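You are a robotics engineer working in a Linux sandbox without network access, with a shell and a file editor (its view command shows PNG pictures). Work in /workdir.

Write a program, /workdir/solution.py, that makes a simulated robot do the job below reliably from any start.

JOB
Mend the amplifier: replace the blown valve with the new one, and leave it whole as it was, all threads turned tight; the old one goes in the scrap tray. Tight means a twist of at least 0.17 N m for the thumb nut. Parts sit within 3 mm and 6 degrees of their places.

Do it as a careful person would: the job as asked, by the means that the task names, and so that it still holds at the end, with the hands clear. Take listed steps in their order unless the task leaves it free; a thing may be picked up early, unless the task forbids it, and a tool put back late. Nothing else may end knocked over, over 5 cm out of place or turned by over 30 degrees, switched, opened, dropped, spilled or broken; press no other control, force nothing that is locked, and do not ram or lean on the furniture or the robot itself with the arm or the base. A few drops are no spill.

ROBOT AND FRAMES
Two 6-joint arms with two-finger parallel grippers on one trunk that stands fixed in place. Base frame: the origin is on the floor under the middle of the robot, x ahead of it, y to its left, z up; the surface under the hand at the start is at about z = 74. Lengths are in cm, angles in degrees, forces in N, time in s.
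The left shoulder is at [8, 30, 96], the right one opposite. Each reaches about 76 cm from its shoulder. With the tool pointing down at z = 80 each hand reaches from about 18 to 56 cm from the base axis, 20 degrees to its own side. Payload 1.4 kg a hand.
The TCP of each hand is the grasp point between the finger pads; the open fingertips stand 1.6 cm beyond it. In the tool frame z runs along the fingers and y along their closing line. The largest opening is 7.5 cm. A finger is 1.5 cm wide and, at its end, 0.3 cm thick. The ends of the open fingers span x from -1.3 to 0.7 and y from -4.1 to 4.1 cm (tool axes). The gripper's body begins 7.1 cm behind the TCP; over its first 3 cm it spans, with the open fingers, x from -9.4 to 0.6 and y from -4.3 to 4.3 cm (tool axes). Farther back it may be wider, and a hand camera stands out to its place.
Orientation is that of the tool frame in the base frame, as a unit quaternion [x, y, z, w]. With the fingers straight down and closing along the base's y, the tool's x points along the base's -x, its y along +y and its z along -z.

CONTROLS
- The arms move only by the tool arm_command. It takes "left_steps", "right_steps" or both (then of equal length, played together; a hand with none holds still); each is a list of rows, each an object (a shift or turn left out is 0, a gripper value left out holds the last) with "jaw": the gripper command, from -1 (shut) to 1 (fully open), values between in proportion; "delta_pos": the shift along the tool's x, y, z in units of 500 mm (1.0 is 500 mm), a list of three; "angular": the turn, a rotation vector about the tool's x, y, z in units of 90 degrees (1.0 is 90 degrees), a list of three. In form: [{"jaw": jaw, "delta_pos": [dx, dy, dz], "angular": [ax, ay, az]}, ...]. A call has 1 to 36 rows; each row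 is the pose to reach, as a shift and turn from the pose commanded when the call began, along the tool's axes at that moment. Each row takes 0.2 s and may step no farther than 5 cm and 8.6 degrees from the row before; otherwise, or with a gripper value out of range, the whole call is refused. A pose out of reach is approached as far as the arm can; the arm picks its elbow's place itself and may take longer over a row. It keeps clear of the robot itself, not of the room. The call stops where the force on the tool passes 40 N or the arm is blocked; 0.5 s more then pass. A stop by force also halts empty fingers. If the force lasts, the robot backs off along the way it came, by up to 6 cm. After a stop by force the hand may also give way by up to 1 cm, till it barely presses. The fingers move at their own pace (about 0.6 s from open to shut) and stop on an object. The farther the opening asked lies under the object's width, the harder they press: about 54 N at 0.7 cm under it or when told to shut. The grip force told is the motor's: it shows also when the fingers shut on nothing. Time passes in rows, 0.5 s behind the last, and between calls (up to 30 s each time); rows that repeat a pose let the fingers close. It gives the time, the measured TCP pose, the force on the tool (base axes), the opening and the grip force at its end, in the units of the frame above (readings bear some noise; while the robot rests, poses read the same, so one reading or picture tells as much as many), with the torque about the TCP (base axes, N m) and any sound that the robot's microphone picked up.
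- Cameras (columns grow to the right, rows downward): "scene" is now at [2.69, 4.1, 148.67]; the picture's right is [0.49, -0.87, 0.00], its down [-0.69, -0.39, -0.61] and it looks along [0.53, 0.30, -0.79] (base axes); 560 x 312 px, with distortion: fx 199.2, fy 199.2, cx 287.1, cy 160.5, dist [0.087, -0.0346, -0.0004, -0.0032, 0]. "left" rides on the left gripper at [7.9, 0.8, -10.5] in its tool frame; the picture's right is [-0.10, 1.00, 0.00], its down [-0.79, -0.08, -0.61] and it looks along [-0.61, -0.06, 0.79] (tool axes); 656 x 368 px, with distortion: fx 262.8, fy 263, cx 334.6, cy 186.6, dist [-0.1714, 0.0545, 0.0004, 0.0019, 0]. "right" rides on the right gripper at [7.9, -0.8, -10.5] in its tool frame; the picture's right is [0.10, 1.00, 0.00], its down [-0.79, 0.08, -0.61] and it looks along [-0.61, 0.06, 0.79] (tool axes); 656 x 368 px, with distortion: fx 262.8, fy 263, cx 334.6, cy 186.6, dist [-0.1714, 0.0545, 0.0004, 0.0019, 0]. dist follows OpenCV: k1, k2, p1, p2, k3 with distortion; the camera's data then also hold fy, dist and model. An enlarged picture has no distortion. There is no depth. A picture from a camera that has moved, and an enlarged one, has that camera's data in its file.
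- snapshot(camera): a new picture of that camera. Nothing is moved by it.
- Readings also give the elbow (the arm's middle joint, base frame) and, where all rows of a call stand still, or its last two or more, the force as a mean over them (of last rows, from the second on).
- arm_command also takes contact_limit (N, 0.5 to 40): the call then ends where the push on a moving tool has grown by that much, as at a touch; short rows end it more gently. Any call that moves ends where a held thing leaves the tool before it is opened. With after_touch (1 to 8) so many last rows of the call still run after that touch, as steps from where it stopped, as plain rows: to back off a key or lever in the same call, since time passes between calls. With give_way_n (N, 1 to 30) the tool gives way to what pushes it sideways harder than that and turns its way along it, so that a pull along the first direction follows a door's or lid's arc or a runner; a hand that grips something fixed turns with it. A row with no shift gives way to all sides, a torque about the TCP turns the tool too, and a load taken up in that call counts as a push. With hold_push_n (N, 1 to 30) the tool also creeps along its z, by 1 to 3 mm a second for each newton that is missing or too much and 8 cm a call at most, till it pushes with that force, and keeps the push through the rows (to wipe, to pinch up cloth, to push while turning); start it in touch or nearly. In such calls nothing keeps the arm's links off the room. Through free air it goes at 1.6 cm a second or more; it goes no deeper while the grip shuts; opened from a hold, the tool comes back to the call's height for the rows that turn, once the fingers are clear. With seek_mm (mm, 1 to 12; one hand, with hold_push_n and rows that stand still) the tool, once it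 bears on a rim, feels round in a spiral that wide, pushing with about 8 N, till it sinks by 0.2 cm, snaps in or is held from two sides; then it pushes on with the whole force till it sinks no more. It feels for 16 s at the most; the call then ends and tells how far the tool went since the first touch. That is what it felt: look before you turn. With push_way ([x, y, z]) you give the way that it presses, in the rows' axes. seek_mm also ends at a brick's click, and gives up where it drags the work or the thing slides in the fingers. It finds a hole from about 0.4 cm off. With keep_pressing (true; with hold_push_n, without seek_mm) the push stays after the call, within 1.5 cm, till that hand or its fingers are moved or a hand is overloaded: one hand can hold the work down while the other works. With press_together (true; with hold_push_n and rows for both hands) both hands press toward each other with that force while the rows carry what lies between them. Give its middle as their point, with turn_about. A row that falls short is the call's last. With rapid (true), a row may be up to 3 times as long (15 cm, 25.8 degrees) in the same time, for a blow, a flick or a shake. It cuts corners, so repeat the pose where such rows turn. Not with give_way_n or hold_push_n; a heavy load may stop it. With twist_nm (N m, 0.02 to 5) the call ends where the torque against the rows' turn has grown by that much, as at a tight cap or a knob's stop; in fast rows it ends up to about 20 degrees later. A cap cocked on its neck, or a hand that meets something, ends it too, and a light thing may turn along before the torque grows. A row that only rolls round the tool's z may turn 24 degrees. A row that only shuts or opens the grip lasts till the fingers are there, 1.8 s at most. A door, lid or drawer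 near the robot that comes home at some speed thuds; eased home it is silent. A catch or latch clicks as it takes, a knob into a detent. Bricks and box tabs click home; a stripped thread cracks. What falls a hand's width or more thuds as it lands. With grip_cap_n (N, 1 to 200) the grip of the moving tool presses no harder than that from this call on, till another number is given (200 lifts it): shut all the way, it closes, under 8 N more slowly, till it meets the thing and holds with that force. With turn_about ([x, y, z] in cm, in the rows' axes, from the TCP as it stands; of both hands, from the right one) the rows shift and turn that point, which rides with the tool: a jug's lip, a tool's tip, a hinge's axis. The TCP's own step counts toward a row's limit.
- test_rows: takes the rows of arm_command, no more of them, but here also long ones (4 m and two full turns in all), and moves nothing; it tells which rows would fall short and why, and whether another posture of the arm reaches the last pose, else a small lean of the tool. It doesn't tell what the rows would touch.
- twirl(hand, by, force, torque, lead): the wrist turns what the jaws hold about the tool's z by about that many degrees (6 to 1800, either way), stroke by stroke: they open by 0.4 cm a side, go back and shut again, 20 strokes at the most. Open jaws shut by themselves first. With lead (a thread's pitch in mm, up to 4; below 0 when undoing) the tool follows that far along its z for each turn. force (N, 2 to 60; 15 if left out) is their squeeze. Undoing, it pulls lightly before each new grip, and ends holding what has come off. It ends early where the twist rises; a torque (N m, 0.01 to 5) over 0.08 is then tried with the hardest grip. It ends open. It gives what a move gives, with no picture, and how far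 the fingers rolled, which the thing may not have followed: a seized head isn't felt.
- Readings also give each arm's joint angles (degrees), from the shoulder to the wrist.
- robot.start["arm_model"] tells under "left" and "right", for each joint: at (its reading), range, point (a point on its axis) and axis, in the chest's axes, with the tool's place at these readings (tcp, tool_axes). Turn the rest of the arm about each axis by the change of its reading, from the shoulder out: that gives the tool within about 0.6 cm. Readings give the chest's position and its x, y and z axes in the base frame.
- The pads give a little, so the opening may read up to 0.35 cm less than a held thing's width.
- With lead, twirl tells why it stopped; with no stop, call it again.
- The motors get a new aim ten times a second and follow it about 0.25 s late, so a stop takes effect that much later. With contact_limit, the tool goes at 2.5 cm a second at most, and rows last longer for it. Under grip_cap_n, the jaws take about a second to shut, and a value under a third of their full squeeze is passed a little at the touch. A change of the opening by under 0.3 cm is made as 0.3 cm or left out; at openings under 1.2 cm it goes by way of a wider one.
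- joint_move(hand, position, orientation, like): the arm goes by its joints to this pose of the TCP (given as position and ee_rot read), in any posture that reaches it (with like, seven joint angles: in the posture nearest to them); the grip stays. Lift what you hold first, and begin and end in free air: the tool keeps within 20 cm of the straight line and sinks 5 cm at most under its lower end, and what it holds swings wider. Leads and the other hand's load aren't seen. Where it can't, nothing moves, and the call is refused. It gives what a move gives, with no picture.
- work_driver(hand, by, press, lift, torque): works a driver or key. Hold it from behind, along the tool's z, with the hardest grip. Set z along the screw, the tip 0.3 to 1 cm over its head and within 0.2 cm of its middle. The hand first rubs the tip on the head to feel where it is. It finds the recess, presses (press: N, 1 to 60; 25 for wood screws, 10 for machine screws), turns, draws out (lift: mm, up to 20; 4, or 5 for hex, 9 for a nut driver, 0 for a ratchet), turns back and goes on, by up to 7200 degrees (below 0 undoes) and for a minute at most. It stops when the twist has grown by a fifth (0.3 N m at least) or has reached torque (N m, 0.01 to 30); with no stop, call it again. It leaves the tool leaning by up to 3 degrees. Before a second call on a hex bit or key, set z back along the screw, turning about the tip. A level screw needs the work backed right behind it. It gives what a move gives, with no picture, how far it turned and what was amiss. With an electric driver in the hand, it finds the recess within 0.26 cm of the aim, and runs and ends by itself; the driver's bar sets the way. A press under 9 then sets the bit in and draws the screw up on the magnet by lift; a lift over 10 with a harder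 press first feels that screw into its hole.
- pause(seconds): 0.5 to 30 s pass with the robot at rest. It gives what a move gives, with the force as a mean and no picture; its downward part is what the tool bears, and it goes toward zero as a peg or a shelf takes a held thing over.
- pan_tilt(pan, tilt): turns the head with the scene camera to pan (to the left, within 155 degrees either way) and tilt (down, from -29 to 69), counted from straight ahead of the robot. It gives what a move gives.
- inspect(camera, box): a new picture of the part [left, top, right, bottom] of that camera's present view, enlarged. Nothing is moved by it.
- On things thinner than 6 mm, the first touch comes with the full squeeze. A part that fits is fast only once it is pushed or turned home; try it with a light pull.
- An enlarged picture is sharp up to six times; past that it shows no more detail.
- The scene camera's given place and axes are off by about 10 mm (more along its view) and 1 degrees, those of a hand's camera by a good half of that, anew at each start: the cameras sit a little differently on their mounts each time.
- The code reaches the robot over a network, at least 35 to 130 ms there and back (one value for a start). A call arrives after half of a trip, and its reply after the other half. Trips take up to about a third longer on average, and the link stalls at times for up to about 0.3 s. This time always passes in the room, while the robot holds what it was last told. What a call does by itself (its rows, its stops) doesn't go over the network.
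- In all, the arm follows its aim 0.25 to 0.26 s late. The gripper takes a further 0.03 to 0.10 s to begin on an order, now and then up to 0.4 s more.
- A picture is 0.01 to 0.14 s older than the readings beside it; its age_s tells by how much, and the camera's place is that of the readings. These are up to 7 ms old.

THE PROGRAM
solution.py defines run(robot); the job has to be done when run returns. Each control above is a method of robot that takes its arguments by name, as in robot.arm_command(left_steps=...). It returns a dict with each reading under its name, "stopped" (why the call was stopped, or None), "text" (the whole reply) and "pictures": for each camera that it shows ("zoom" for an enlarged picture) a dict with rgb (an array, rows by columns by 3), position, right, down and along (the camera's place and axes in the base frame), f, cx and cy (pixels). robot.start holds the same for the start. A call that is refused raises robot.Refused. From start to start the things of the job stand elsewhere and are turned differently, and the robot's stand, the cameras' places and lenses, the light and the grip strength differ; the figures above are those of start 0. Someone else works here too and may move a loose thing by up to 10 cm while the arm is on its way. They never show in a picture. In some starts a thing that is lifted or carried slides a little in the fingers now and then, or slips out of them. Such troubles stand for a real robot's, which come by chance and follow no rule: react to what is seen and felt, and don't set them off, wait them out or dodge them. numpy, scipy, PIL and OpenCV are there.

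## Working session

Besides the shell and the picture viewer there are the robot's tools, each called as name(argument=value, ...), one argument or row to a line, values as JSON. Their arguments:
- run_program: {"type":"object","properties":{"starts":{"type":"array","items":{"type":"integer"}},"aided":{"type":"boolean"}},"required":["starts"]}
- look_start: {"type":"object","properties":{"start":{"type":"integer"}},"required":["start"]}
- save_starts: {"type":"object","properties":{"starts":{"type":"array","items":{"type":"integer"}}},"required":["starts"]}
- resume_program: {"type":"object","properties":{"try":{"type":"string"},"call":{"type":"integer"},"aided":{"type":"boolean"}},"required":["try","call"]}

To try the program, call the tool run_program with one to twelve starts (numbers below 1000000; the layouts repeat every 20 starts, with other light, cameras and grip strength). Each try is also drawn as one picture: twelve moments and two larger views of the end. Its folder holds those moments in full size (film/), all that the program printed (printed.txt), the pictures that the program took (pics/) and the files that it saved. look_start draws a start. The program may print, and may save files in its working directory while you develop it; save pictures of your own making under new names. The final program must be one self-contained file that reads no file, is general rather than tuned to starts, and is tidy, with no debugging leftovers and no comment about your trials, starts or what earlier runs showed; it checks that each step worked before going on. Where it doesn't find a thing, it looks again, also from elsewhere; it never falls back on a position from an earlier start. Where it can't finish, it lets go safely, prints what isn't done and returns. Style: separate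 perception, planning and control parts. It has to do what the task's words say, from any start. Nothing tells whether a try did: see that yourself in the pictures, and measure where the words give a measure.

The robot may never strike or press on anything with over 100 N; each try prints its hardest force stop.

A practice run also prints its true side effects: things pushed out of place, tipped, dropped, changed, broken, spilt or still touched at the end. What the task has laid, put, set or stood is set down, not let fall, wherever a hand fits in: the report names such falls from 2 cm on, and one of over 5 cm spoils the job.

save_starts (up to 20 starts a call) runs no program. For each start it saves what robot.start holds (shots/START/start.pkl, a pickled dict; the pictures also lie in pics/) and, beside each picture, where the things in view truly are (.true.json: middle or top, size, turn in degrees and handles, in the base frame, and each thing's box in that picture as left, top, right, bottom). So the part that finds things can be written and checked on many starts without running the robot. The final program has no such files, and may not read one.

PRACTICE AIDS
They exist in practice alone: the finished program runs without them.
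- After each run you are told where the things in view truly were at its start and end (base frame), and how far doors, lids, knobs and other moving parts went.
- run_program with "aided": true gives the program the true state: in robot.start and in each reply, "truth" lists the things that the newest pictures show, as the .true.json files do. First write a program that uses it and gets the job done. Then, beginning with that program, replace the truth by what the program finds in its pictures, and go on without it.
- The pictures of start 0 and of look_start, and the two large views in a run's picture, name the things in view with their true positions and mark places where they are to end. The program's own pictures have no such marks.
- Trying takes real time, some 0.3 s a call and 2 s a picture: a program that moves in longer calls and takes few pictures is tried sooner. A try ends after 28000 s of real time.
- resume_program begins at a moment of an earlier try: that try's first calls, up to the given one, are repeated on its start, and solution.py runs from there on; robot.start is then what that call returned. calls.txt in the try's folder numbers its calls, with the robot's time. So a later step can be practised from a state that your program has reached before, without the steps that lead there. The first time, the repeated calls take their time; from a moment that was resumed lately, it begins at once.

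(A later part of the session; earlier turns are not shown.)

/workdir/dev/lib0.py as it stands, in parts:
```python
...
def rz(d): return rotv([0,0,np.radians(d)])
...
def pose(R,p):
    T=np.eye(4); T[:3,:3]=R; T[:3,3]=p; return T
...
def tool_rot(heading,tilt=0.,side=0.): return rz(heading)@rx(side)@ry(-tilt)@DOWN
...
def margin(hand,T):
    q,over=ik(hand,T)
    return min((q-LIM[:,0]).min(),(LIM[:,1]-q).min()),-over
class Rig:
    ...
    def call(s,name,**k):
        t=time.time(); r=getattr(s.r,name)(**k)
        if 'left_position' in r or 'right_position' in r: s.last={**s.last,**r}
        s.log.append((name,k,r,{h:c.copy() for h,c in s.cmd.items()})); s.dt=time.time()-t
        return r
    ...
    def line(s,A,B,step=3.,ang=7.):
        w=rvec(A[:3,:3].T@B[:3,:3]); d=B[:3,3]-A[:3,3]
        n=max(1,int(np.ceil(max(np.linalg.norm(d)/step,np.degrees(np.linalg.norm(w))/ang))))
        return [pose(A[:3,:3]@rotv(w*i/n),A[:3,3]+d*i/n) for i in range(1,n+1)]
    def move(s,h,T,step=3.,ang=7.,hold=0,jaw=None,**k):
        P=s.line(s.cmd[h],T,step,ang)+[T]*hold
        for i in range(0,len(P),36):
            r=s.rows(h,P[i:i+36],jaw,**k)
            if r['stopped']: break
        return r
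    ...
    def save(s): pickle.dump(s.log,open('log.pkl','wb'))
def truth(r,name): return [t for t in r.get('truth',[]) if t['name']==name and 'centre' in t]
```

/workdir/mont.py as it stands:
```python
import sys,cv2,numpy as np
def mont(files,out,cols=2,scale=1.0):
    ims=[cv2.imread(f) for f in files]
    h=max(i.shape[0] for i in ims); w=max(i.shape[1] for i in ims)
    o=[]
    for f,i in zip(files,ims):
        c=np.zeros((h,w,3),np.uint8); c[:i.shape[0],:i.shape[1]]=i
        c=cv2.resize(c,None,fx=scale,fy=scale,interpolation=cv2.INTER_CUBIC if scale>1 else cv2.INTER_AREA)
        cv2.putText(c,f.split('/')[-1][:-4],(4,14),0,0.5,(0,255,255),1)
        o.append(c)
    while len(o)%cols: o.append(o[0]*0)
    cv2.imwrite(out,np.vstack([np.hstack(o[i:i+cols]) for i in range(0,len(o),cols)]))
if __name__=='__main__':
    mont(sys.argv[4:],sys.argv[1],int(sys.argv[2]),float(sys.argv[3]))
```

run_program(
  starts=[0],
  aided=true,
)

```text
start 0: the program ran to its end; ended at 37 s after 39 calls; force stops 0; side effects: none; picture: runs/004_start0/film.png
truly, at the start (base frame, cm): valve amplifier middle [47.5, 13.7, 82.6], turned -83.0 degrees; guard cage middle [43.8, 13.2, 85.7], turned -83.0 degrees; new valve middle [65.1, 4.6, 75.5], turned -152.0 degrees; valve shield middle [43.7, 13.2, 83.8], turned -83.0 degrees; thumb nut middle [43.0, 20.0, 90.6], turned -83.0 degrees; thumb nut middle [44.5, 6.5, 90.6], turned -83.0 degrees; scrap tray top [50.8, -8.6, 74.4], turned -76.0 degrees; transistor middle [49.7, -35.0, 74.7], turned -90.0 degrees; transistor middle [43.7, -41.2, 74.7], turned -90.0 degrees; yellow potentiometer middle [49.7, -41.2, 75.7], turned -90.0 degrees; white jack socket middle [55.7, -34.8, 74.7], turned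 -90.0 degrees; pedal battery middle [42.7, -48.2, 74.8], turned -90.0 degrees; black jack socket middle [61.7, -35.2, 74.7], turned -90.0 degrees; circuit board middle [54.2, -48.2, 75.6], turned -90.0 degrees; parts rest middle [54.2, -48.2, 74.6], turned -90.0 degrees; scrap tray middle [50.8, -8.6, 75.5], turned 104.0 degrees
truly, at the end (base frame, cm): valve amplifier middle [47.5, 13.7, 82.6], turned -83.0 degrees; guard cage middle [43.8, 13.2, 85.7], turned -83.0 degrees; new valve middle [65.1, 4.6, 75.5], turned -152.0 degrees; valve shield middle [43.7, 13.2, 83.8], turned -83.0 degrees; thumb nut middle [43.0, 20.0, 90.6], turned -83.0 degrees; thumb nut middle [44.5, 6.5, 90.6], turned -83.0 degrees; scrap tray top [50.8, -8.6, 74.4], turned -76.0 degrees; transistor middle [49.7, -35.0, 74.7], turned -90.0 degrees; transistor middle [43.7, -41.2, 74.7], turned -90.0 degrees; yellow potentiometer middle [49.7, -41.2, 75.7], turned -90.0 degrees; white jack socket middle [55.7, -34.8, 74.7], turned -90.0 degrees; pedal battery middle [42.7, -48.2, 74.8], turned -90.0 degrees; black jack socket middle [61.7, -35.2, 74.7], turned -90.0 degrees; circuit board middle [54.2, -48.2, 75.6], turned -90.0 degrees; parts rest middle [54.2, -48.2, 74.6], turned -90.0 degrees; scrap tray middle [50.8, -8.6, 75.5], turned 104.0 degrees
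0.07  0.15 -0.02] [9.8, -5.4, 2.5] [25.0, 25.1, 0.0, 71.3, 66.5, 100.3, 30.5] 0.68
0 -0.1 [-0.03 -0.01 -0.24  0.03  0.27 -0.  ] [2.2, -1.7, 0.8] [24.9, 25.1, 0.0, 71.7, 66.4, 100.3, 30.4] 0.58
0 -0.3 [-0.06  0.01 -0.29  0.04  0.4  -0.12] [2.7, -1.9, 1.1] [25.1, 24.4, 0.0, 72.7, 66.2, 100.3, 30.5] 0.95
1 0.1 [-0.04  0.   -0.27  0.02  0.4  -0.01] [2.1, -1.6, 0.1] [24.9, 24.4, 0.0, 72.7, 66.2, 100.3, 30.5] 1.31
1 0.1 [-0.03 -0.05 -0.27  0.    0.4   0.1 ] [2.4, -1.2, 0.1] [24.9, 24.4, 0.0, 72.7, 66.2, 100.3, 30.4] 0.65
1 0.1 [-0.03 -0.15 -0.27  0.    0.4   0.1 ] [2.3, -1.2, 0.3] [24.9, 24.4, 0.0, 72.7, 66.2, 100.3, 30.4] 0.57
1 0.1 [-0.05 -0.13 -0.18  0.01  0.26  0.11] [1.7, -2.3, -0.8] [24.8, 24.1, 0.0, 72.9, 66.1, 100.3, 30.4] 0.6
1 0.3 [-0.06 -0.15 -0.14  0.22  0.28  0.26] [1.7, -1.4, 0.4] [24.4, 23.8, 0.0, 73.3, 66.0, 100.3, 30.1] 0.86
1 -0.1 [-0.07 -0.09 -0.17  0.12  0.27  0.13] [2.1, -1.3, 0.4] [24.5, 23.8, 0.0, 73.4, 65.9, 100.3, 30.1] 0.83
1 -0.1 [-0.07  0.01 -0.17  0.12  0.27  0.13] [1.7, -0.8, 0.5] [24.5, 23.8, 0.0, 73.4, 65.9, 100.3, 30.1] 1.05
1 -0.1 [-0.1   0.03 -0.18  0.01  0.26  0.11] [0.1, 0.5, -1.3] [24.6, 23.8, 0.0, 73.4, 65.9, 100.3, 30.1] 0.61
1 -0.1 [-0.11  0.1  -0.18  0.03  0.27 -0.  ] [-0.5, -0.7, 0.4] [24.6, 23.8, 0.0, 73.4, 65.9, 100.3, 30.1] 0.62
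1 -0.3 [-0.05  0.08 -0.03 -0.19 -0.09  0.07] [-1.8, 2.2, -1.4] [25.0, 23.9, 0.0, 73.0, 65.9, 100.3, 30.5] 0.82
2 0.1 [-0.01  0.08  0.07 -0.3  -0.21  0.05] [-2.1, 1.0, -1.7] [24.9, 23.9, 0.0, 72.6, 66.1, 100.3, 30.4] 0.63
2 0.1 [-0.03  0.08 -0.02 -0.19 -0.09  0.07] [-0.6, 0.7, -0.2] [24.9, 23.8, 0.0, 72.6, 66.2, 100.3, 30.4] 0.59
2 0.1 [-0.02  0.11 -0.01 -0.3  -0.21  0.05] [-1.9, 1.2, -2.1] [24.9, 23.9, 0.0, 72.3, 66.4, 100.3, 30.4] 1.12
2 0.1 [-0.03  0.08  0.05 -0.3  -0.21  0.05] [-1.5, 1.2, -0.3] [25.0, 23.9, 0.0, 72.0, 66.7, 100.3, 30.5] 0.58
2 0.3 [-0.02  0.12  0.06 -0.18 -0.33  0.07] [-1.5, 1.7, -1.9] [24.9, 23.8, 0.0, 71.3, 67.3, 100.3, 30.4] 0.78
2 -0.1 [-0.02  0.12  0.16 -0.18 -0.33  0.07] [-2.6, 1.9, -1.8] [24.9, 23.8, 0.0, 71.3, 67.3, 100.3, 30.4] 0.63
2 -0.1 [-0.03  0.08  0.26 -0.18 -0.33  0.07] [0.3, 0.3, 0.4] [24.9, 23.9, 0.0, 71.3, 67.3, 100.3, 30.5] 0.62
2 -0.1 [-0.01  0.09  0.28 -0.18 -0.33  0.07] [-0.6, 0.4, 0.8] [24.9, 23.9, 0.0, 71.4, 67.2, 100.3, 30.5] 0.61
2 -0.1 [-0.05  0.11  0.16 -0.19 -0.09  0.07] [0.7, 0.4, -0.4] [24.9, 23.9, 0.0, 71.8, 66.9, 100.3, 30.4] 1.06
2 -0.3 [-0.03  0.11  0.09 -0.2   0.03  0.07] [0.7, -0.6, 1.6] [24.9, 23.9, 0.0, 72.6, 66.2, 100.3, 30.5] 0.61
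```

```bash
cd /workdir; ls runs; R=$(ls -d runs/* | tail -1); cat $R/printed.txt; ls $R $R/pics | head -30
```

```text
002_start1
003_start3
004_start0
(array([-0.12, 27.  , 92.95, 59.48, 90.34, -0.24]), np.float64(-11.835594955076871)) [-0.1, 26.9, 0.0, 93.0, 59.4, 90.4, -0.2] (array([ 0.14, 26.95, 93.02, 59.69, 90.23, -0.32]), np.float64(-11.856003133515586)) [0.2, 26.9, 0.0, 93.0, 59.7, 90.3, -0.2]
time_s: 1.4
left_position: [38.13, 31.82, 99.75]
left_ee_rot: [-0.003, 0.996, 0.003, 0.086]
left_contact_force: [1.9, -0.7, -1.5]
left_torque: [0.05, -0.08, 0.08]
left_width: 7.49
left_gripper_force: 0.1
left_joint angles: [-3.0, 11.5, 0.0, 87.0, 71.6, 89.8, -2.7]
left_elbow: [13.29, 30.4, 121.89]
right_position: [39.93, -30.0, 88.44]
right_ee_rot: [-0.004, 1.0, -0.002, 0.003]
right_contact_force: [0.5, 0.4, 0.1]
right_torque: [0.03, 0.02, 0.02]
right_width: 7.49
right_gripper_force: 0.0
right_joint angles: [0.2, 26.9, 0.0, 93.0, 59.7, 90.3, -0.2]
right_elbow: [19.98, -29.89, 119.5]
left joints allow a turn about the tool's z of: [120.0, -120.0]
chest position: [0.01, -0.02, 95.99]
chest axes: [[1.0, 0.0, 0.0], [0.0, 1.0, 0.0], [0.0, 0.0, 1.0]]
head pan, tilt: [29.3, 52.6] [] 0.895540714263916 [ 0.13 -0.18 -0.25  0.31  0.13  0.37]
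{'stopped': None, 'text': 'left hand would fall short: row 2 (row 2: joint 4 at its end (1 is at the shoulder); short by 18.1 cm and 0.0 degrees; no clear posture reaches the last pose from here)', 'left hand would fall short': 'row 2 (row 2: joint 4 at its end (1 is at the shoulder); short by 18.1 cm and 0.0 degrees; no clear posture reaches the last pose from here)', 'truth': [{'name': 'valve amplifier', 'centre': [47.5, 13.7, 82.6], 'size': [24.0, 15.6, 17.3], 'yaw': -83.0, 'tilt': 0, 'foot_top_z': [74.0, 91.3]}, {'name': 'guard cage', 'centre': [43.8, 13.2, 85.7], 'size': [17.0, 5.6, 12.6], 'yaw': -83.0, 'tilt': 0, 'foot_top_z': [79.4, 92.0]}, {'name': 'new valve', 'centre': [65.1, 4.6, 75.5], 'size': [3.2, 3.2, 8.0], 'yaw': -152.0, 'tilt': 92, 'foot_top_z': [73.5, 77.5]}, {'name': 'valve shield', 'centre': [43.7, 13.2, 83.8], 'size': [4.1, 4.1, 8.8], 'yaw': -83.0, 'tilt': 0, 'foot_top_z': [79.4, 88.2]}, {'name': 'thumb nut', 'centre': [43.0, 20.0, 90.6], 'size': [2.5, 2.4, 1.3], 'yaw': -83.0, 'tilt': 0, 'foot_top_z': [90.0, 91.3]}, {'name': 'thumb nut', 'centre': [44.5, 6.5, 90.6], 'size': [2.5, 2.4, 1.3], 'yaw': -83.0, 'tilt': 0, 'foot_top_z': [90.0, 91.3]}, {'name': 'scrap tray', 'top': [50.8, -8.6, 74.4], 'size': [12.2, 9.2], 'yaw': -76.0}, {'name': 'transistor', 'centre': [49.7, -35.0, 74.7], 'size': [1.0, 1.0, 1.4], 'yaw': -90.0, 'tilt': 0, 'foot_top_z': [74.0, 75.4]}, {'name': 'transistor', 'centre': [43.7, -41.2, 74.7], 'size': [1.0, 1.0, 1.4], 'yaw': -90.0, 'tilt': 0, 'foot_top_z': [74.0, 75.4]}, {'name': 'yellow potentiometer', 'centre': [49.7, -41.2, 75.7], 'size': [1.6, 1.6, 3.4], 'yaw': -90.0, 'tilt': 0, 'foot_top_z': [74.0, 77.4]}, {'name': 'white jack socket', 'centre': [55.7, -34.8, 74.7], 'size': [2.1, 1.5, 1.5], 'yaw': -90.0, 'tilt': 0, 'foot_top_z':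 [74.0, 75.5]}, {'name': 'pedal battery', 'centre': [42.7, -48.2, 74.8], 'size': [4.8, 2.6, 1.7], 'yaw': -90.0, 'tilt': 0, 'foot_top_z': [74.0, 75.7]}, {'name': 'black jack socket', 'centre': [61.7, -35.2, 74.7], 'size': [2.1, 1.5, 1.5], 'yaw': -90.0, 'tilt': 0, 'foot_top_z': [74.0, 75.5]}, {'name': 'circuit board', 'centre': [54.2, -48.2, 75.6], 'size': [5.2, 10.5, 0.6], 'yaw': -90.0, 'tilt': 0, 'foot_top_z': [75.3, 75.9]}, {'name': 'parts rest', 'centre': [54.2, -48.2, 74.6], 'size': [4.8, 11.2, 1.3], 'yaw': -90.0, 'tilt': 0, 'foot_top_z': [74.0, 75.3]}, {'name': 'scrap tray', 'centre': [50.8, -8.6, 75.5], 'size': [13.0, 10.0, 3.0], 'yaw': 104.0, 'tilt': 0, 'foot_top_z': [74.0, 77.0]}], 'pictures': {}} 0.21821880340576172
time_s: 2.5
left_position: [43.65, 12.87, 99.05]
left_ee_rot: [-0.055, 0.984, 0.005, 0.172]
left_contact_force: [-10.5, 4.9, -5.4]
left_torque: [-0.07, -0.06, -0.11]
left_width: 7.49
left_gripper_force: 0.1
left_joint angles: [25.4, 24.1, 0.0, 72.4, 66.2, 100.0, 30.3]
left_elbow: [17.5, 24.5, 120.07]
right_position: [39.92, -30.05, 88.45]
right_ee_rot: [-0.003, 1.0, -0.003, 0.003]
right_contact_force: [2.5, 1.2, -0.6]
right_torque: [0.02, 0.02, -0.01]
right_width: 7.49
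right_gripper_force: 0.1
right_joint angles: [0.1, 26.9, 0.0, 93.0, 59.7, 90.3, -0.3]
right_elbow: [19.88, -30.0, 119.52]
chest position: [0.01, -0.03, 95.99]
chest axes: [[1.0, -0.0001, 0.0], [0.0001, 1.0, 0.0001], [0.0, -0.0001, 1.0]]
head pan, tilt: [29.3, 52.6] 0.8766672611236572 [-0.15 -0.33  0.05 -0.54  0.14 -0.69] (array([25.37, 24.1 , 72.48, 66.14, 99.82, 30.27]), np.float64(-6.625895426423874))
taken 1.1727657318115234
3.14 times; it has an f, cx and cy of its own 0.5637648105621338
3.71 1.0588693618774414 [-0.12 -0.22  0.1  -0.09 -0.08 -0.5 ]
2.18 0.9527318477630615 [-0.06 -0.08  0.02 -0.12  0.03 -0.38]
0.0 1.4091455936431885 [-0.07 -0.09  0.04 -0.16  0.03 -0.16]
4.26 times; it has an f, cx and cy of its own 0.7473320960998535
0 0.1 [-0.17 -0.09  0.04 -0.16  0.03 -0.16] [-2.0, -0.2, -1.3] [25.2, 24.0, 0.0, 72.6, 66.1, 100.3, 30.5] 0.63
0 0.1 [-0.22 -0.09  0.13 -0.27 -0.09 -0.18] [-2.5, 0.9, -0.4] [25.2, 24.1, 0.0, 72.4, 66.1, 100.3, 30.5] 0.64
0 0.1 [-0.18 -0.12  0.15 -0.28 -0.21 -0.07] [-2.3, 0.9, -0.7] [25.1, 24.4, 0.0, 71.9, 66.3, 100.3, 30.5] 0.84
0 0.1 [-0.09 -0.09  0.15 -0.28 -0.21 -0.07] [-2.4, 0.8, -1.0] [25.0, 24.7, 0.0, 71.4, 66.4, 100.3, 30.5] 0.79
0 0.3 [-0.14 -0.1   0.21 -0.4  -0.35  0.03] [-2.5, 0.6, -0.6] [24.8, 25.2, 0.0, 70.6, 66.5, 100.3, 30.4] 1.06
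0 -0.1 [-0.05 -0.13  0.21 -0.4  -0.35  0.03] [0.4, -0.6, 0.5] [24.9, 25.2, 0.0, 70.6, 66.6, 100.3, 30.4] 0.58
0 -0.1 [-0.04 -0.09  0.05 -0.21 -0.09  0.18] [0.0, -0.5, 0.5] [24.9, 25.2, 0.0, 70.9, 66.6, 100.3, 30.4] 0.65
0 -0.1 [-0.1  -0.13 -0.1  -0.07  0.15 -0.02] [9.8, -5.4, 2.5] [25.0, 25.1, 0.0, 71.3, 66.5, 100.3, 30.5] 0.68
0 -0.1 [-0.03 -0.01 -0.24  0.03  0.27 -0.  ] [2.2, -1.7, 0.8] [24.9, 25.1, 0.0, 71.7, 66.4, 100.3, 30.4] 0.58
0 -0.3 [-0.06  0.01 -0.29  0.04  0.4  -0.12] [2.7, -1.9, 1.1] [25.1, 24.4, 0.0, 72.7, 66.2, 100.3, 30.5] 0.95
1 0.1 [-0.04  0.   -0.27  0.02  0.4  -0.01] [2.1, -1.6, 0.1] [24.9, 24.4, 0.0, 72.7, 66.2, 100.3, 30.5] 1.31
1 0.1 [-0.03 -0.05 -0.27  0.    0.4   0.1 ] [2.4, -1.2, 0.1] [24.9, 24.4, 0.0, 72.7, 66.2, 100.3, 30.4] 0.65
1 0.1 [-0.03 -0.15 -0.27  0.    0.4   0.1 ] [2.3, -1.2, 0.3] [24.9, 24.4, 0.0, 72.7, 66.2, 100.3, 30.4] 0.57
1 0.1 [-0.05 -0.13 -0.18  0.01  0.26  0.11] [1.7, -2.3, -0.8] [24.8, 24.1, 0.0, 72.9, 66.1, 100.3, 30.4] 0.6
1 0.3 [-0.06 -0.15 -0.14  0.22  0.28  0.26] [1.7, -1.4, 0.4] [24.4, 23.8, 0.0, 73.3, 66.0, 100.3, 30.1] 0.86
1 -0.1 [-0.07 -0.09 -0.17  0.12  0.27  0.13] [2.1, -1.3, 0.4] [24.5, 23.8, 0.0, 73.4, 65.9, 100.3, 30.1] 0.83
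1 -0.1 [-0.07  0.01 -0.17  0.12  0.27  0.13] [1.7, -0.8, 0.5] [24.5, 23.8, 0.0, 73.4, 65.9, 100.3, 30.1] 1.05
1 -0.1 [-0.1   0.03 -0.18  0.01  0.26  0.11] [0.1, 0.5, -1.3] [24.6, 23.8, 0.0, 73.4, 65.9, 100.3, 30.1] 0.61
1 -0.1 [-0.11  0.1  -0.18  0.03  0.27 -0.  ] [-0.5, -0.7, 0.4] [24.6, 23.8, 0.0, 73.4, 65.9, 100.3, 30.1] 0.62
1 -0.3 [-0.05  0.08 -0.03 -0.19 -0.09  0.07] [-1.8, 2.2, -1.4] [25.0, 23.9, 0.0, 73.0, 65.9, 100.3, 30.5] 0.82
2 0.1 [-0.01  0.08  0.07 -0.3  -0.21  0.05] [-2.1, 1.0, -1.7] [24.9, 23.9, 0.0, 72.6, 66.1, 100.3, 30.4] 0.63
2 0.1 [-0.03  0.08 -0.02 -0.19 -0.09  0.07] [-0.6, 0.7, -0.2] [24.9, 23.8, 0.0, 72.6, 66.2, 100.3, 30.4] 0.59
2 0.1 [-0.02  0.11 -0.01 -0.3  -0.21  0.05] [-1.9, 1.2, -2.1] [24.9, 23.9, 0.0, 72.3, 66.4, 100.3, 30.4] 1.12
2 0.1 [-0.03  0.08  0.05 -0.3  -0.21  0.05] [-1.5, 1.2, -0.3] [25.0, 23.9, 0.0, 72.0, 66.7, 100.3, 30.5] 0.58
2 0.3 [-0.02  0.12  0.06 -0.18 -0.33  0.07] [-1.5, 1.7, -1.9] [24.9, 23.8, 0.0, 71.3, 67.3, 100.3, 30.4] 0.78
2 -0.1 [-0.02  0.12  0.16 -0.18 -0.33  0.07] [-2.6, 1.9, -1.8] [24.9, 23.8, 0.0, 71.3, 67.3, 100.3, 30.4] 0.63
2 -0.1 [-0.03  0.08  0.26 -0.18 -0.33  0.07] [0.3, 0.3, 0.4] [24.9, 23.9, 0.0, 71.3, 67.3, 100.3, 30.5] 0.62
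2 -0.1 [-0.01  0.09  0.28 -0.18 -0.33  0.07] [-0.6, 0.4, 0.8] [24.9, 23.9, 0.0, 71.4, 67.2, 100.3, 30.5] 0.61
2 -0.1 [-0.05  0.11  0.16 -0.19 -0.09  0.07] [0.7, 0.4, -0.4] [24.9, 23.9, 0.0, 71.8, 66.9, 100.3, 30.4] 1.06
2 -0.3 [-0.03  0.11  0.09 -0.2   0.03  0.07] [0.7, -0.6, 1.6] [24.9, 23.9, 0.0, 72.6, 66.2, 100.3, 30.5] 0.61
runs/004_start0:
calls.txt
film
film.png
log.pkl
pics
printed.txt
solution.py

runs/004_start0/pics:
000_left.json
000_left.png
000_right.json
000_right.png
000_scene.json
000_scene.png
004_left.json
004_left.png
005_zoom.json
005_zoom.png
010_zoom.json
010_zoom.png
```

```bash
cd /workdir; python3 mont.py pics/a.png 2 1.25 runs/004_start0/pics/{004_left,005_zoom,010_zoom}.png runs/004_start0/film/05*.png
```

```text
(no output)
```

View /workdir/pics/a.png

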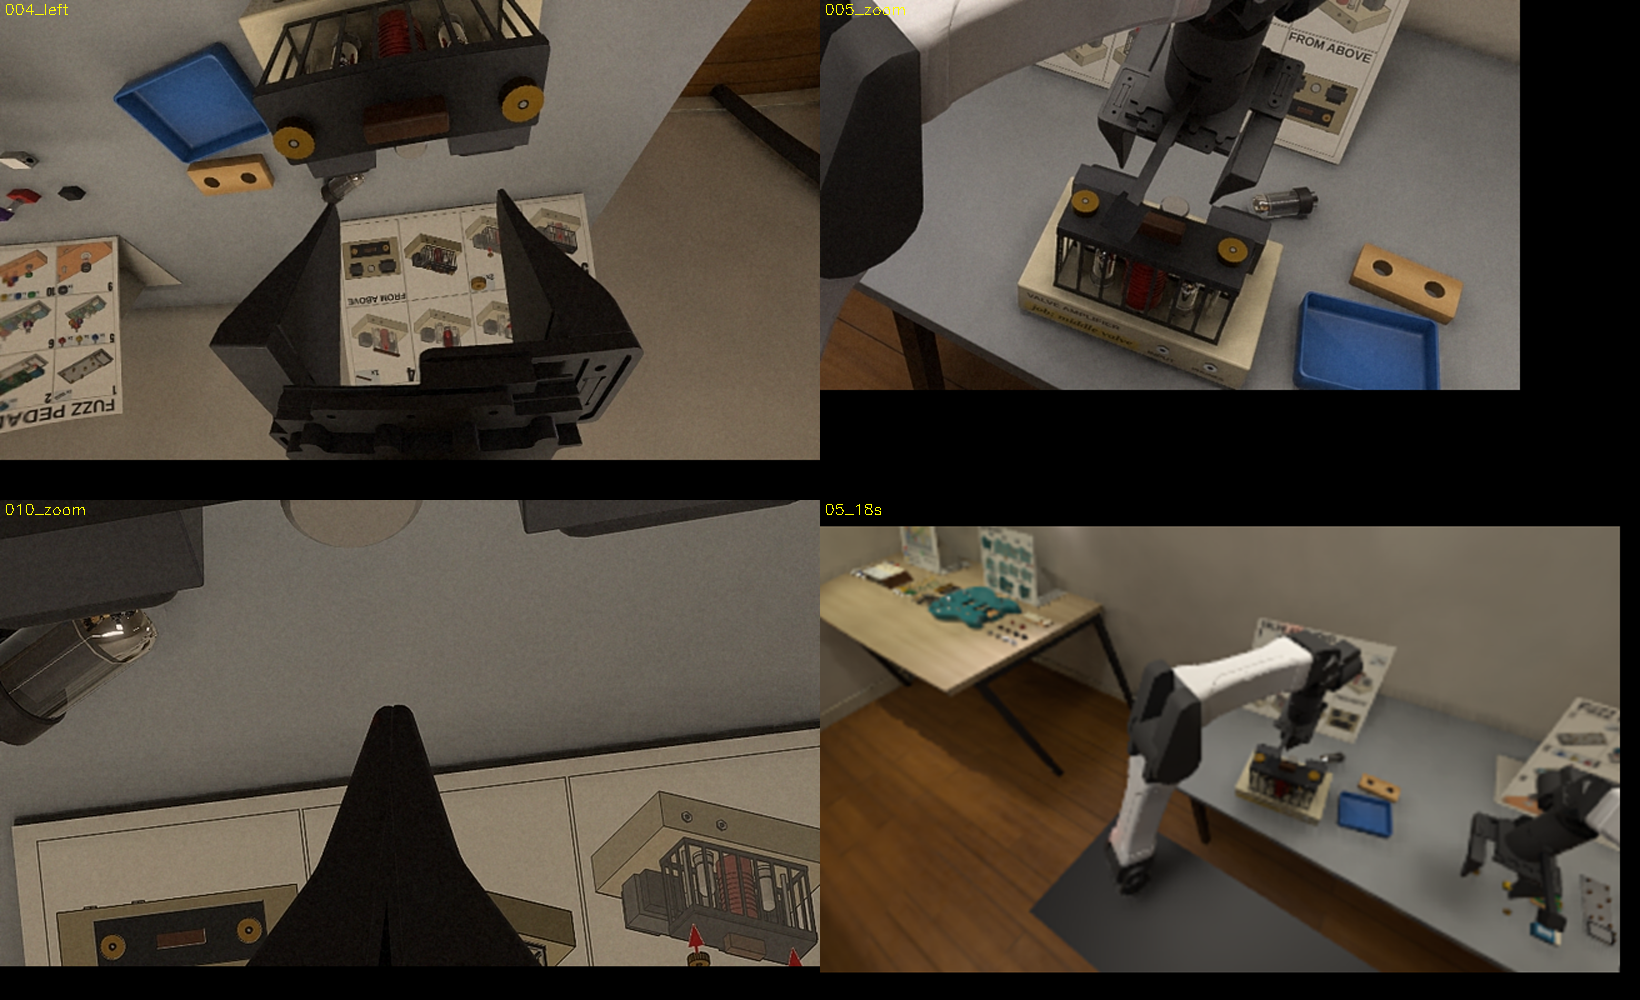

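```bash
cd /workdir/dev; cat > e2.py <<'E'
def run(robot):
    g=Rig(robot); h='left'
    cage=truth(robot.start,'guard cage')[0]; c=np.array(cage['centre']); yaw=cage['yaw']+90
    g.move(h,pose(tool_rot(0,10),[38,32,100]))
    rng=np.random.default_rng(1); n=0
    A=pose(rz(yaw),[c[0],c[1],74])
    while n<26:
        T=pose(tool_rot(yaw+rng.uniform(-80,60),rng.uniform(5,55),rng.uniform(-15,15)),A[:3,:3]@[rng.uniform(-8,6),rng.uniform(-8,8),0]+A[:3,3]+[0,0,rng.uniform(23,30)])
        cam=T@np.array([7.9,0.8,-10.5,1]); al=T[:3,:3]@[-.61,-.06,.79]; dn=T[:3,:3]@[-.79,-.08,-.61]
        v=c+[0,0,2]-cam[:3]; v/=np.linalg.norm(v)
        if v@al<0.86 or v@dn>0.0 or cam[2]<99: continue
        if any(min(margin(h,P))<1 for P in g.line(g.cmd[h],T)): continue
        g.move(h,T,hold=1); n+=1
        r=g.call('inspect',camera=h,box=[0,0,656,368])
        if n==1: print(r['text'],{k:v for k,v in r['pictures']['zoom'].items() if k!='rgb'}, list(r))
        g.call('inspect',camera=h,box=[170,0,500,185])
    g.move(h,pose(tool_rot(-20,30),[36,22,104]))
    g.call('pan_tilt',pan=0,tilt=50)
    g.move(h,pose(tool_rot(-60,70),[38,3,108]))
    o='right'
    g.move(o,pose(tool_rot(0,20),[36,-28,100]))
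    g.move(o,pose(tool_rot(40,45),[36,-22,106]))
    for j in (1,-1):
        g.move(h,g.cmd[h],hold=4,jaw=j)
        g.call('snapshot',camera='scene'); g.call('snapshot',camera=o)
    g.save()
E
cat lib0.py e2.py > ../solution.py
```

```text
(no output)
```

run_program(
  starts=[0],
  aided=true,
)

```text
start 0: the program ran to its end; ended at 77 s after 90 calls; force stops 0; side effects: none; picture: runs/005_start0/film.png
truly, at the start (base frame, cm): valve amplifier middle [47.5, 13.7, 82.6], turned -83.0 degrees; guard cage middle [43.8, 13.2, 85.7], turned -83.0 degrees; new valve middle [65.1, 4.6, 75.5], turned -152.0 degrees; valve shield middle [43.7, 13.2, 83.8], turned -83.0 degrees; thumb nut middle [43.0, 20.0, 90.6], turned -83.0 degrees; thumb nut middle [44.5, 6.5, 90.6], turned -83.0 degrees; scrap tray top [50.8, -8.6, 74.4], turned -76.0 degrees; transistor middle [49.7, -35.0, 74.7], turned -90.0 degrees; transistor middle [43.7, -41.2, 74.7], turned -90.0 degrees; yellow potentiometer middle [49.7, -41.2, 75.7], turned -90.0 degrees; white jack socket middle [55.7, -34.8, 74.7], turned -90.0 degrees; pedal battery middle [42.7, -48.2, 74.8], turned -90.0 degrees; black jack socket middle [61.7, -35.2, 74.7], turned -90.0 degrees; circuit board middle [54.2, -48.2, 75.6], turned -90.0 degrees; parts rest middle [54.2, -48.2, 74.6], turned -90.0 degrees; scrap tray middle [50.8, -8.6, 75.5], turned 104.0 degrees
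truly, at the end (base frame, cm): valve amplifier middle [47.5, 13.7, 82.6], turned -83.0 degrees; guard cage middle [43.8, 13.2, 85.7], turned -83.0 degrees; new valve middle [65.1, 4.6, 75.5], turned -152.0 degrees; valve shield middle [43.7, 13.2, 83.8], turned -83.0 degrees; thumb nut middle [43.0, 20.0, 90.6], turned -83.0 degrees; thumb nut middle [44.5, 6.5, 90.6], turned -83.0 degrees; scrap tray top [50.8, -8.6, 74.4], turned -76.0 degrees; scrap tray middle [50.8, -8.6, 75.5], turned 104.0 degrees; yellow potentiometer middle [49.7, -41.2, 75.7], turned -90.0 degrees; pedal battery middle [42.7, -48.2, 74.8], turned -90.0 degrees; valve stand middle [61.7, -10.2, 74.9], turned -90.0 degrees; circuit board middle [54.2, -48.2, 75.6], turned -90.0 degrees; parts rest middle [54.2, -48.2, 74.6], turned -90.0 degrees
0.88 times; it has an f, cx and cy of its own {'position': array([ 26.69,   8.99, 106.98]), 'right': array([-0.61,  0.79,  0.07]), 'down': array([0.4 , 0.23, 0.89]), 'along': array([ 0.69,  0.57, -0.45]), 'f': 230.4, 'cx': 335.8, 'cy': 189.0, 'age_s': 0.048} ['stopped', 'text', '0.88 times; it has an f, cx and cy of its own', 'truth', 'pictures']
```

```bash
cd /workdir; R=$(ls -d runs/* | tail -1); echo $R; ls $R/pics | grep png | tr '\n' ' '; python3 mont.py pics/a.png 3 0.85 $(ls $R/pics/*zoom.png | head -12)
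```

```text
runs/005_start0
000_left.png 000_right.png 000_scene.png 003_zoom.png 004_zoom.png 007_zoom.png 008_zoom.png 010_zoom.png 011_zoom.png 013_zoom.png 014_zoom.png 017_zoom.png 018_zoom.png 020_zoom.png 021_zoom.png 023_zoom.png 024_zoom.png 027_zoom.png 028_zoom.png 030_zoom.png 031_zoom.png 033_zoom.png 034_zoom.png 037_zoom.png 038_zoom.png 040_zoom.png 041_zoom.png 044_zoom.png 045_zoom.png 047_zoom.png 048_zoom.png 050_zoom.png 051_zoom.png 054_zoom.png 055_zoom.png 057_zoom.png 058_zoom.png 061_zoom.png 062_zoom.png 064_zoom.png 065_zoom.png 067_zoom.png 068_zoom.png 071_zoom.png 072_zoom.png 074_zoom.png 075_zoom.png 077_zoom.png 078_zoom.png 081_zoom.png 082_zoom.png 084_zoom.png 085_zoom.png 087_zoom.png 088_zoom.png 097_scene.png 098_right.png 100_scene.png 101_right.png 
```

View /workdir/pics/a.png

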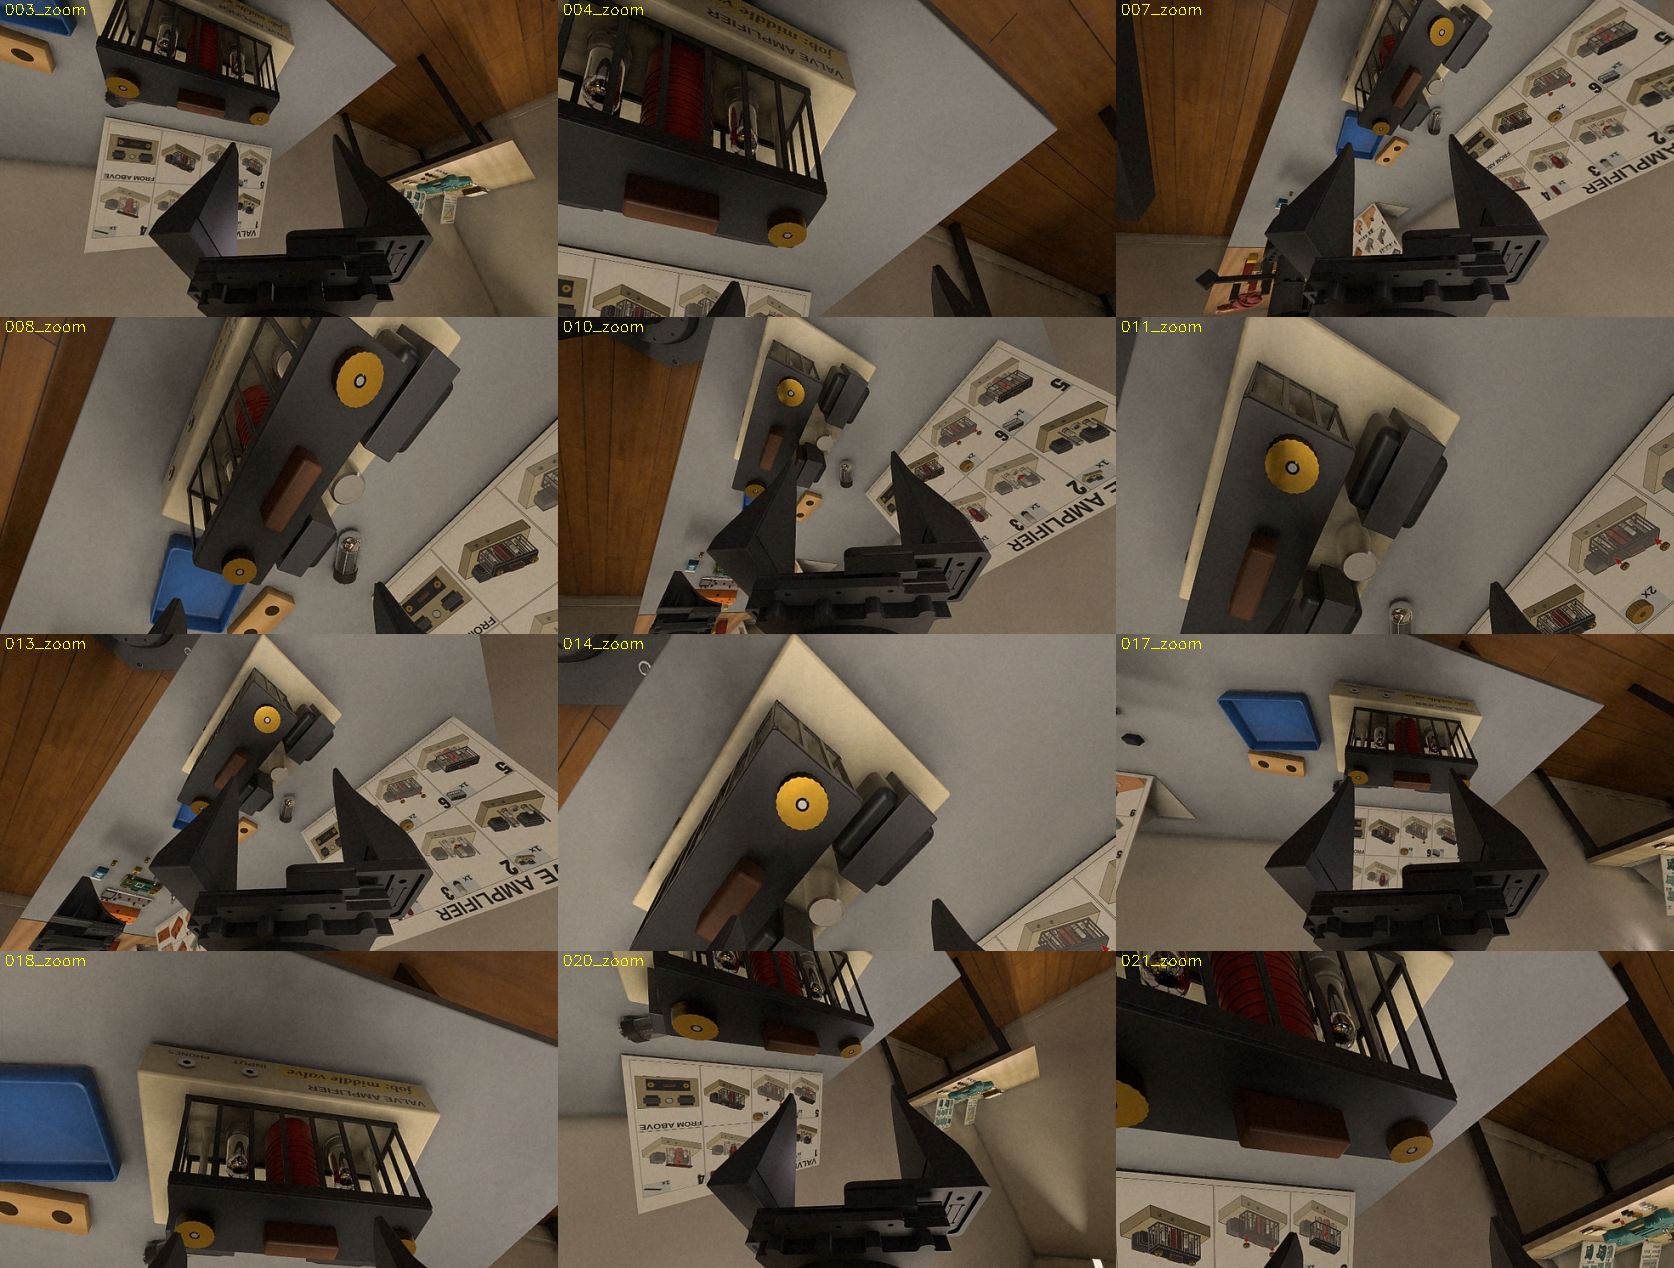

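```bash
cd /workdir; python3 -c "
import cv2,numpy as np
R='runs/005_start0/pics/'
def br(f,box,s):
    i=cv2.imread(R+f)[box[1]:box[3],box[0]:box[2]]; i=(255*(i/255.)**0.5).astype(np.uint8)
    return cv2.resize(i,None,fx=s,fy=s,interpolation=cv2.INTER_CUBIC)
a=br('017_zoom.png',(150,150,530,368),4); 
b=br('098_right.png',(0,0,656,368),1.15);c=br('097_scene.png',(140,0,420,160),2.6)
o=np.zeros((a.shape[0]+430,1520,3),np.uint8); o[:a.shape[0],:a.shape[1]]=a; o[a.shape[0]:a.shape[0]+b.shape[0],:b.shape[1]]=b; o[a.shape[0]:a.shape[0]+c.shape[0],760:760+c.shape[1]]=c
cv2.imwrite('pics/a.png',o)"
```

```text
(no output)
```

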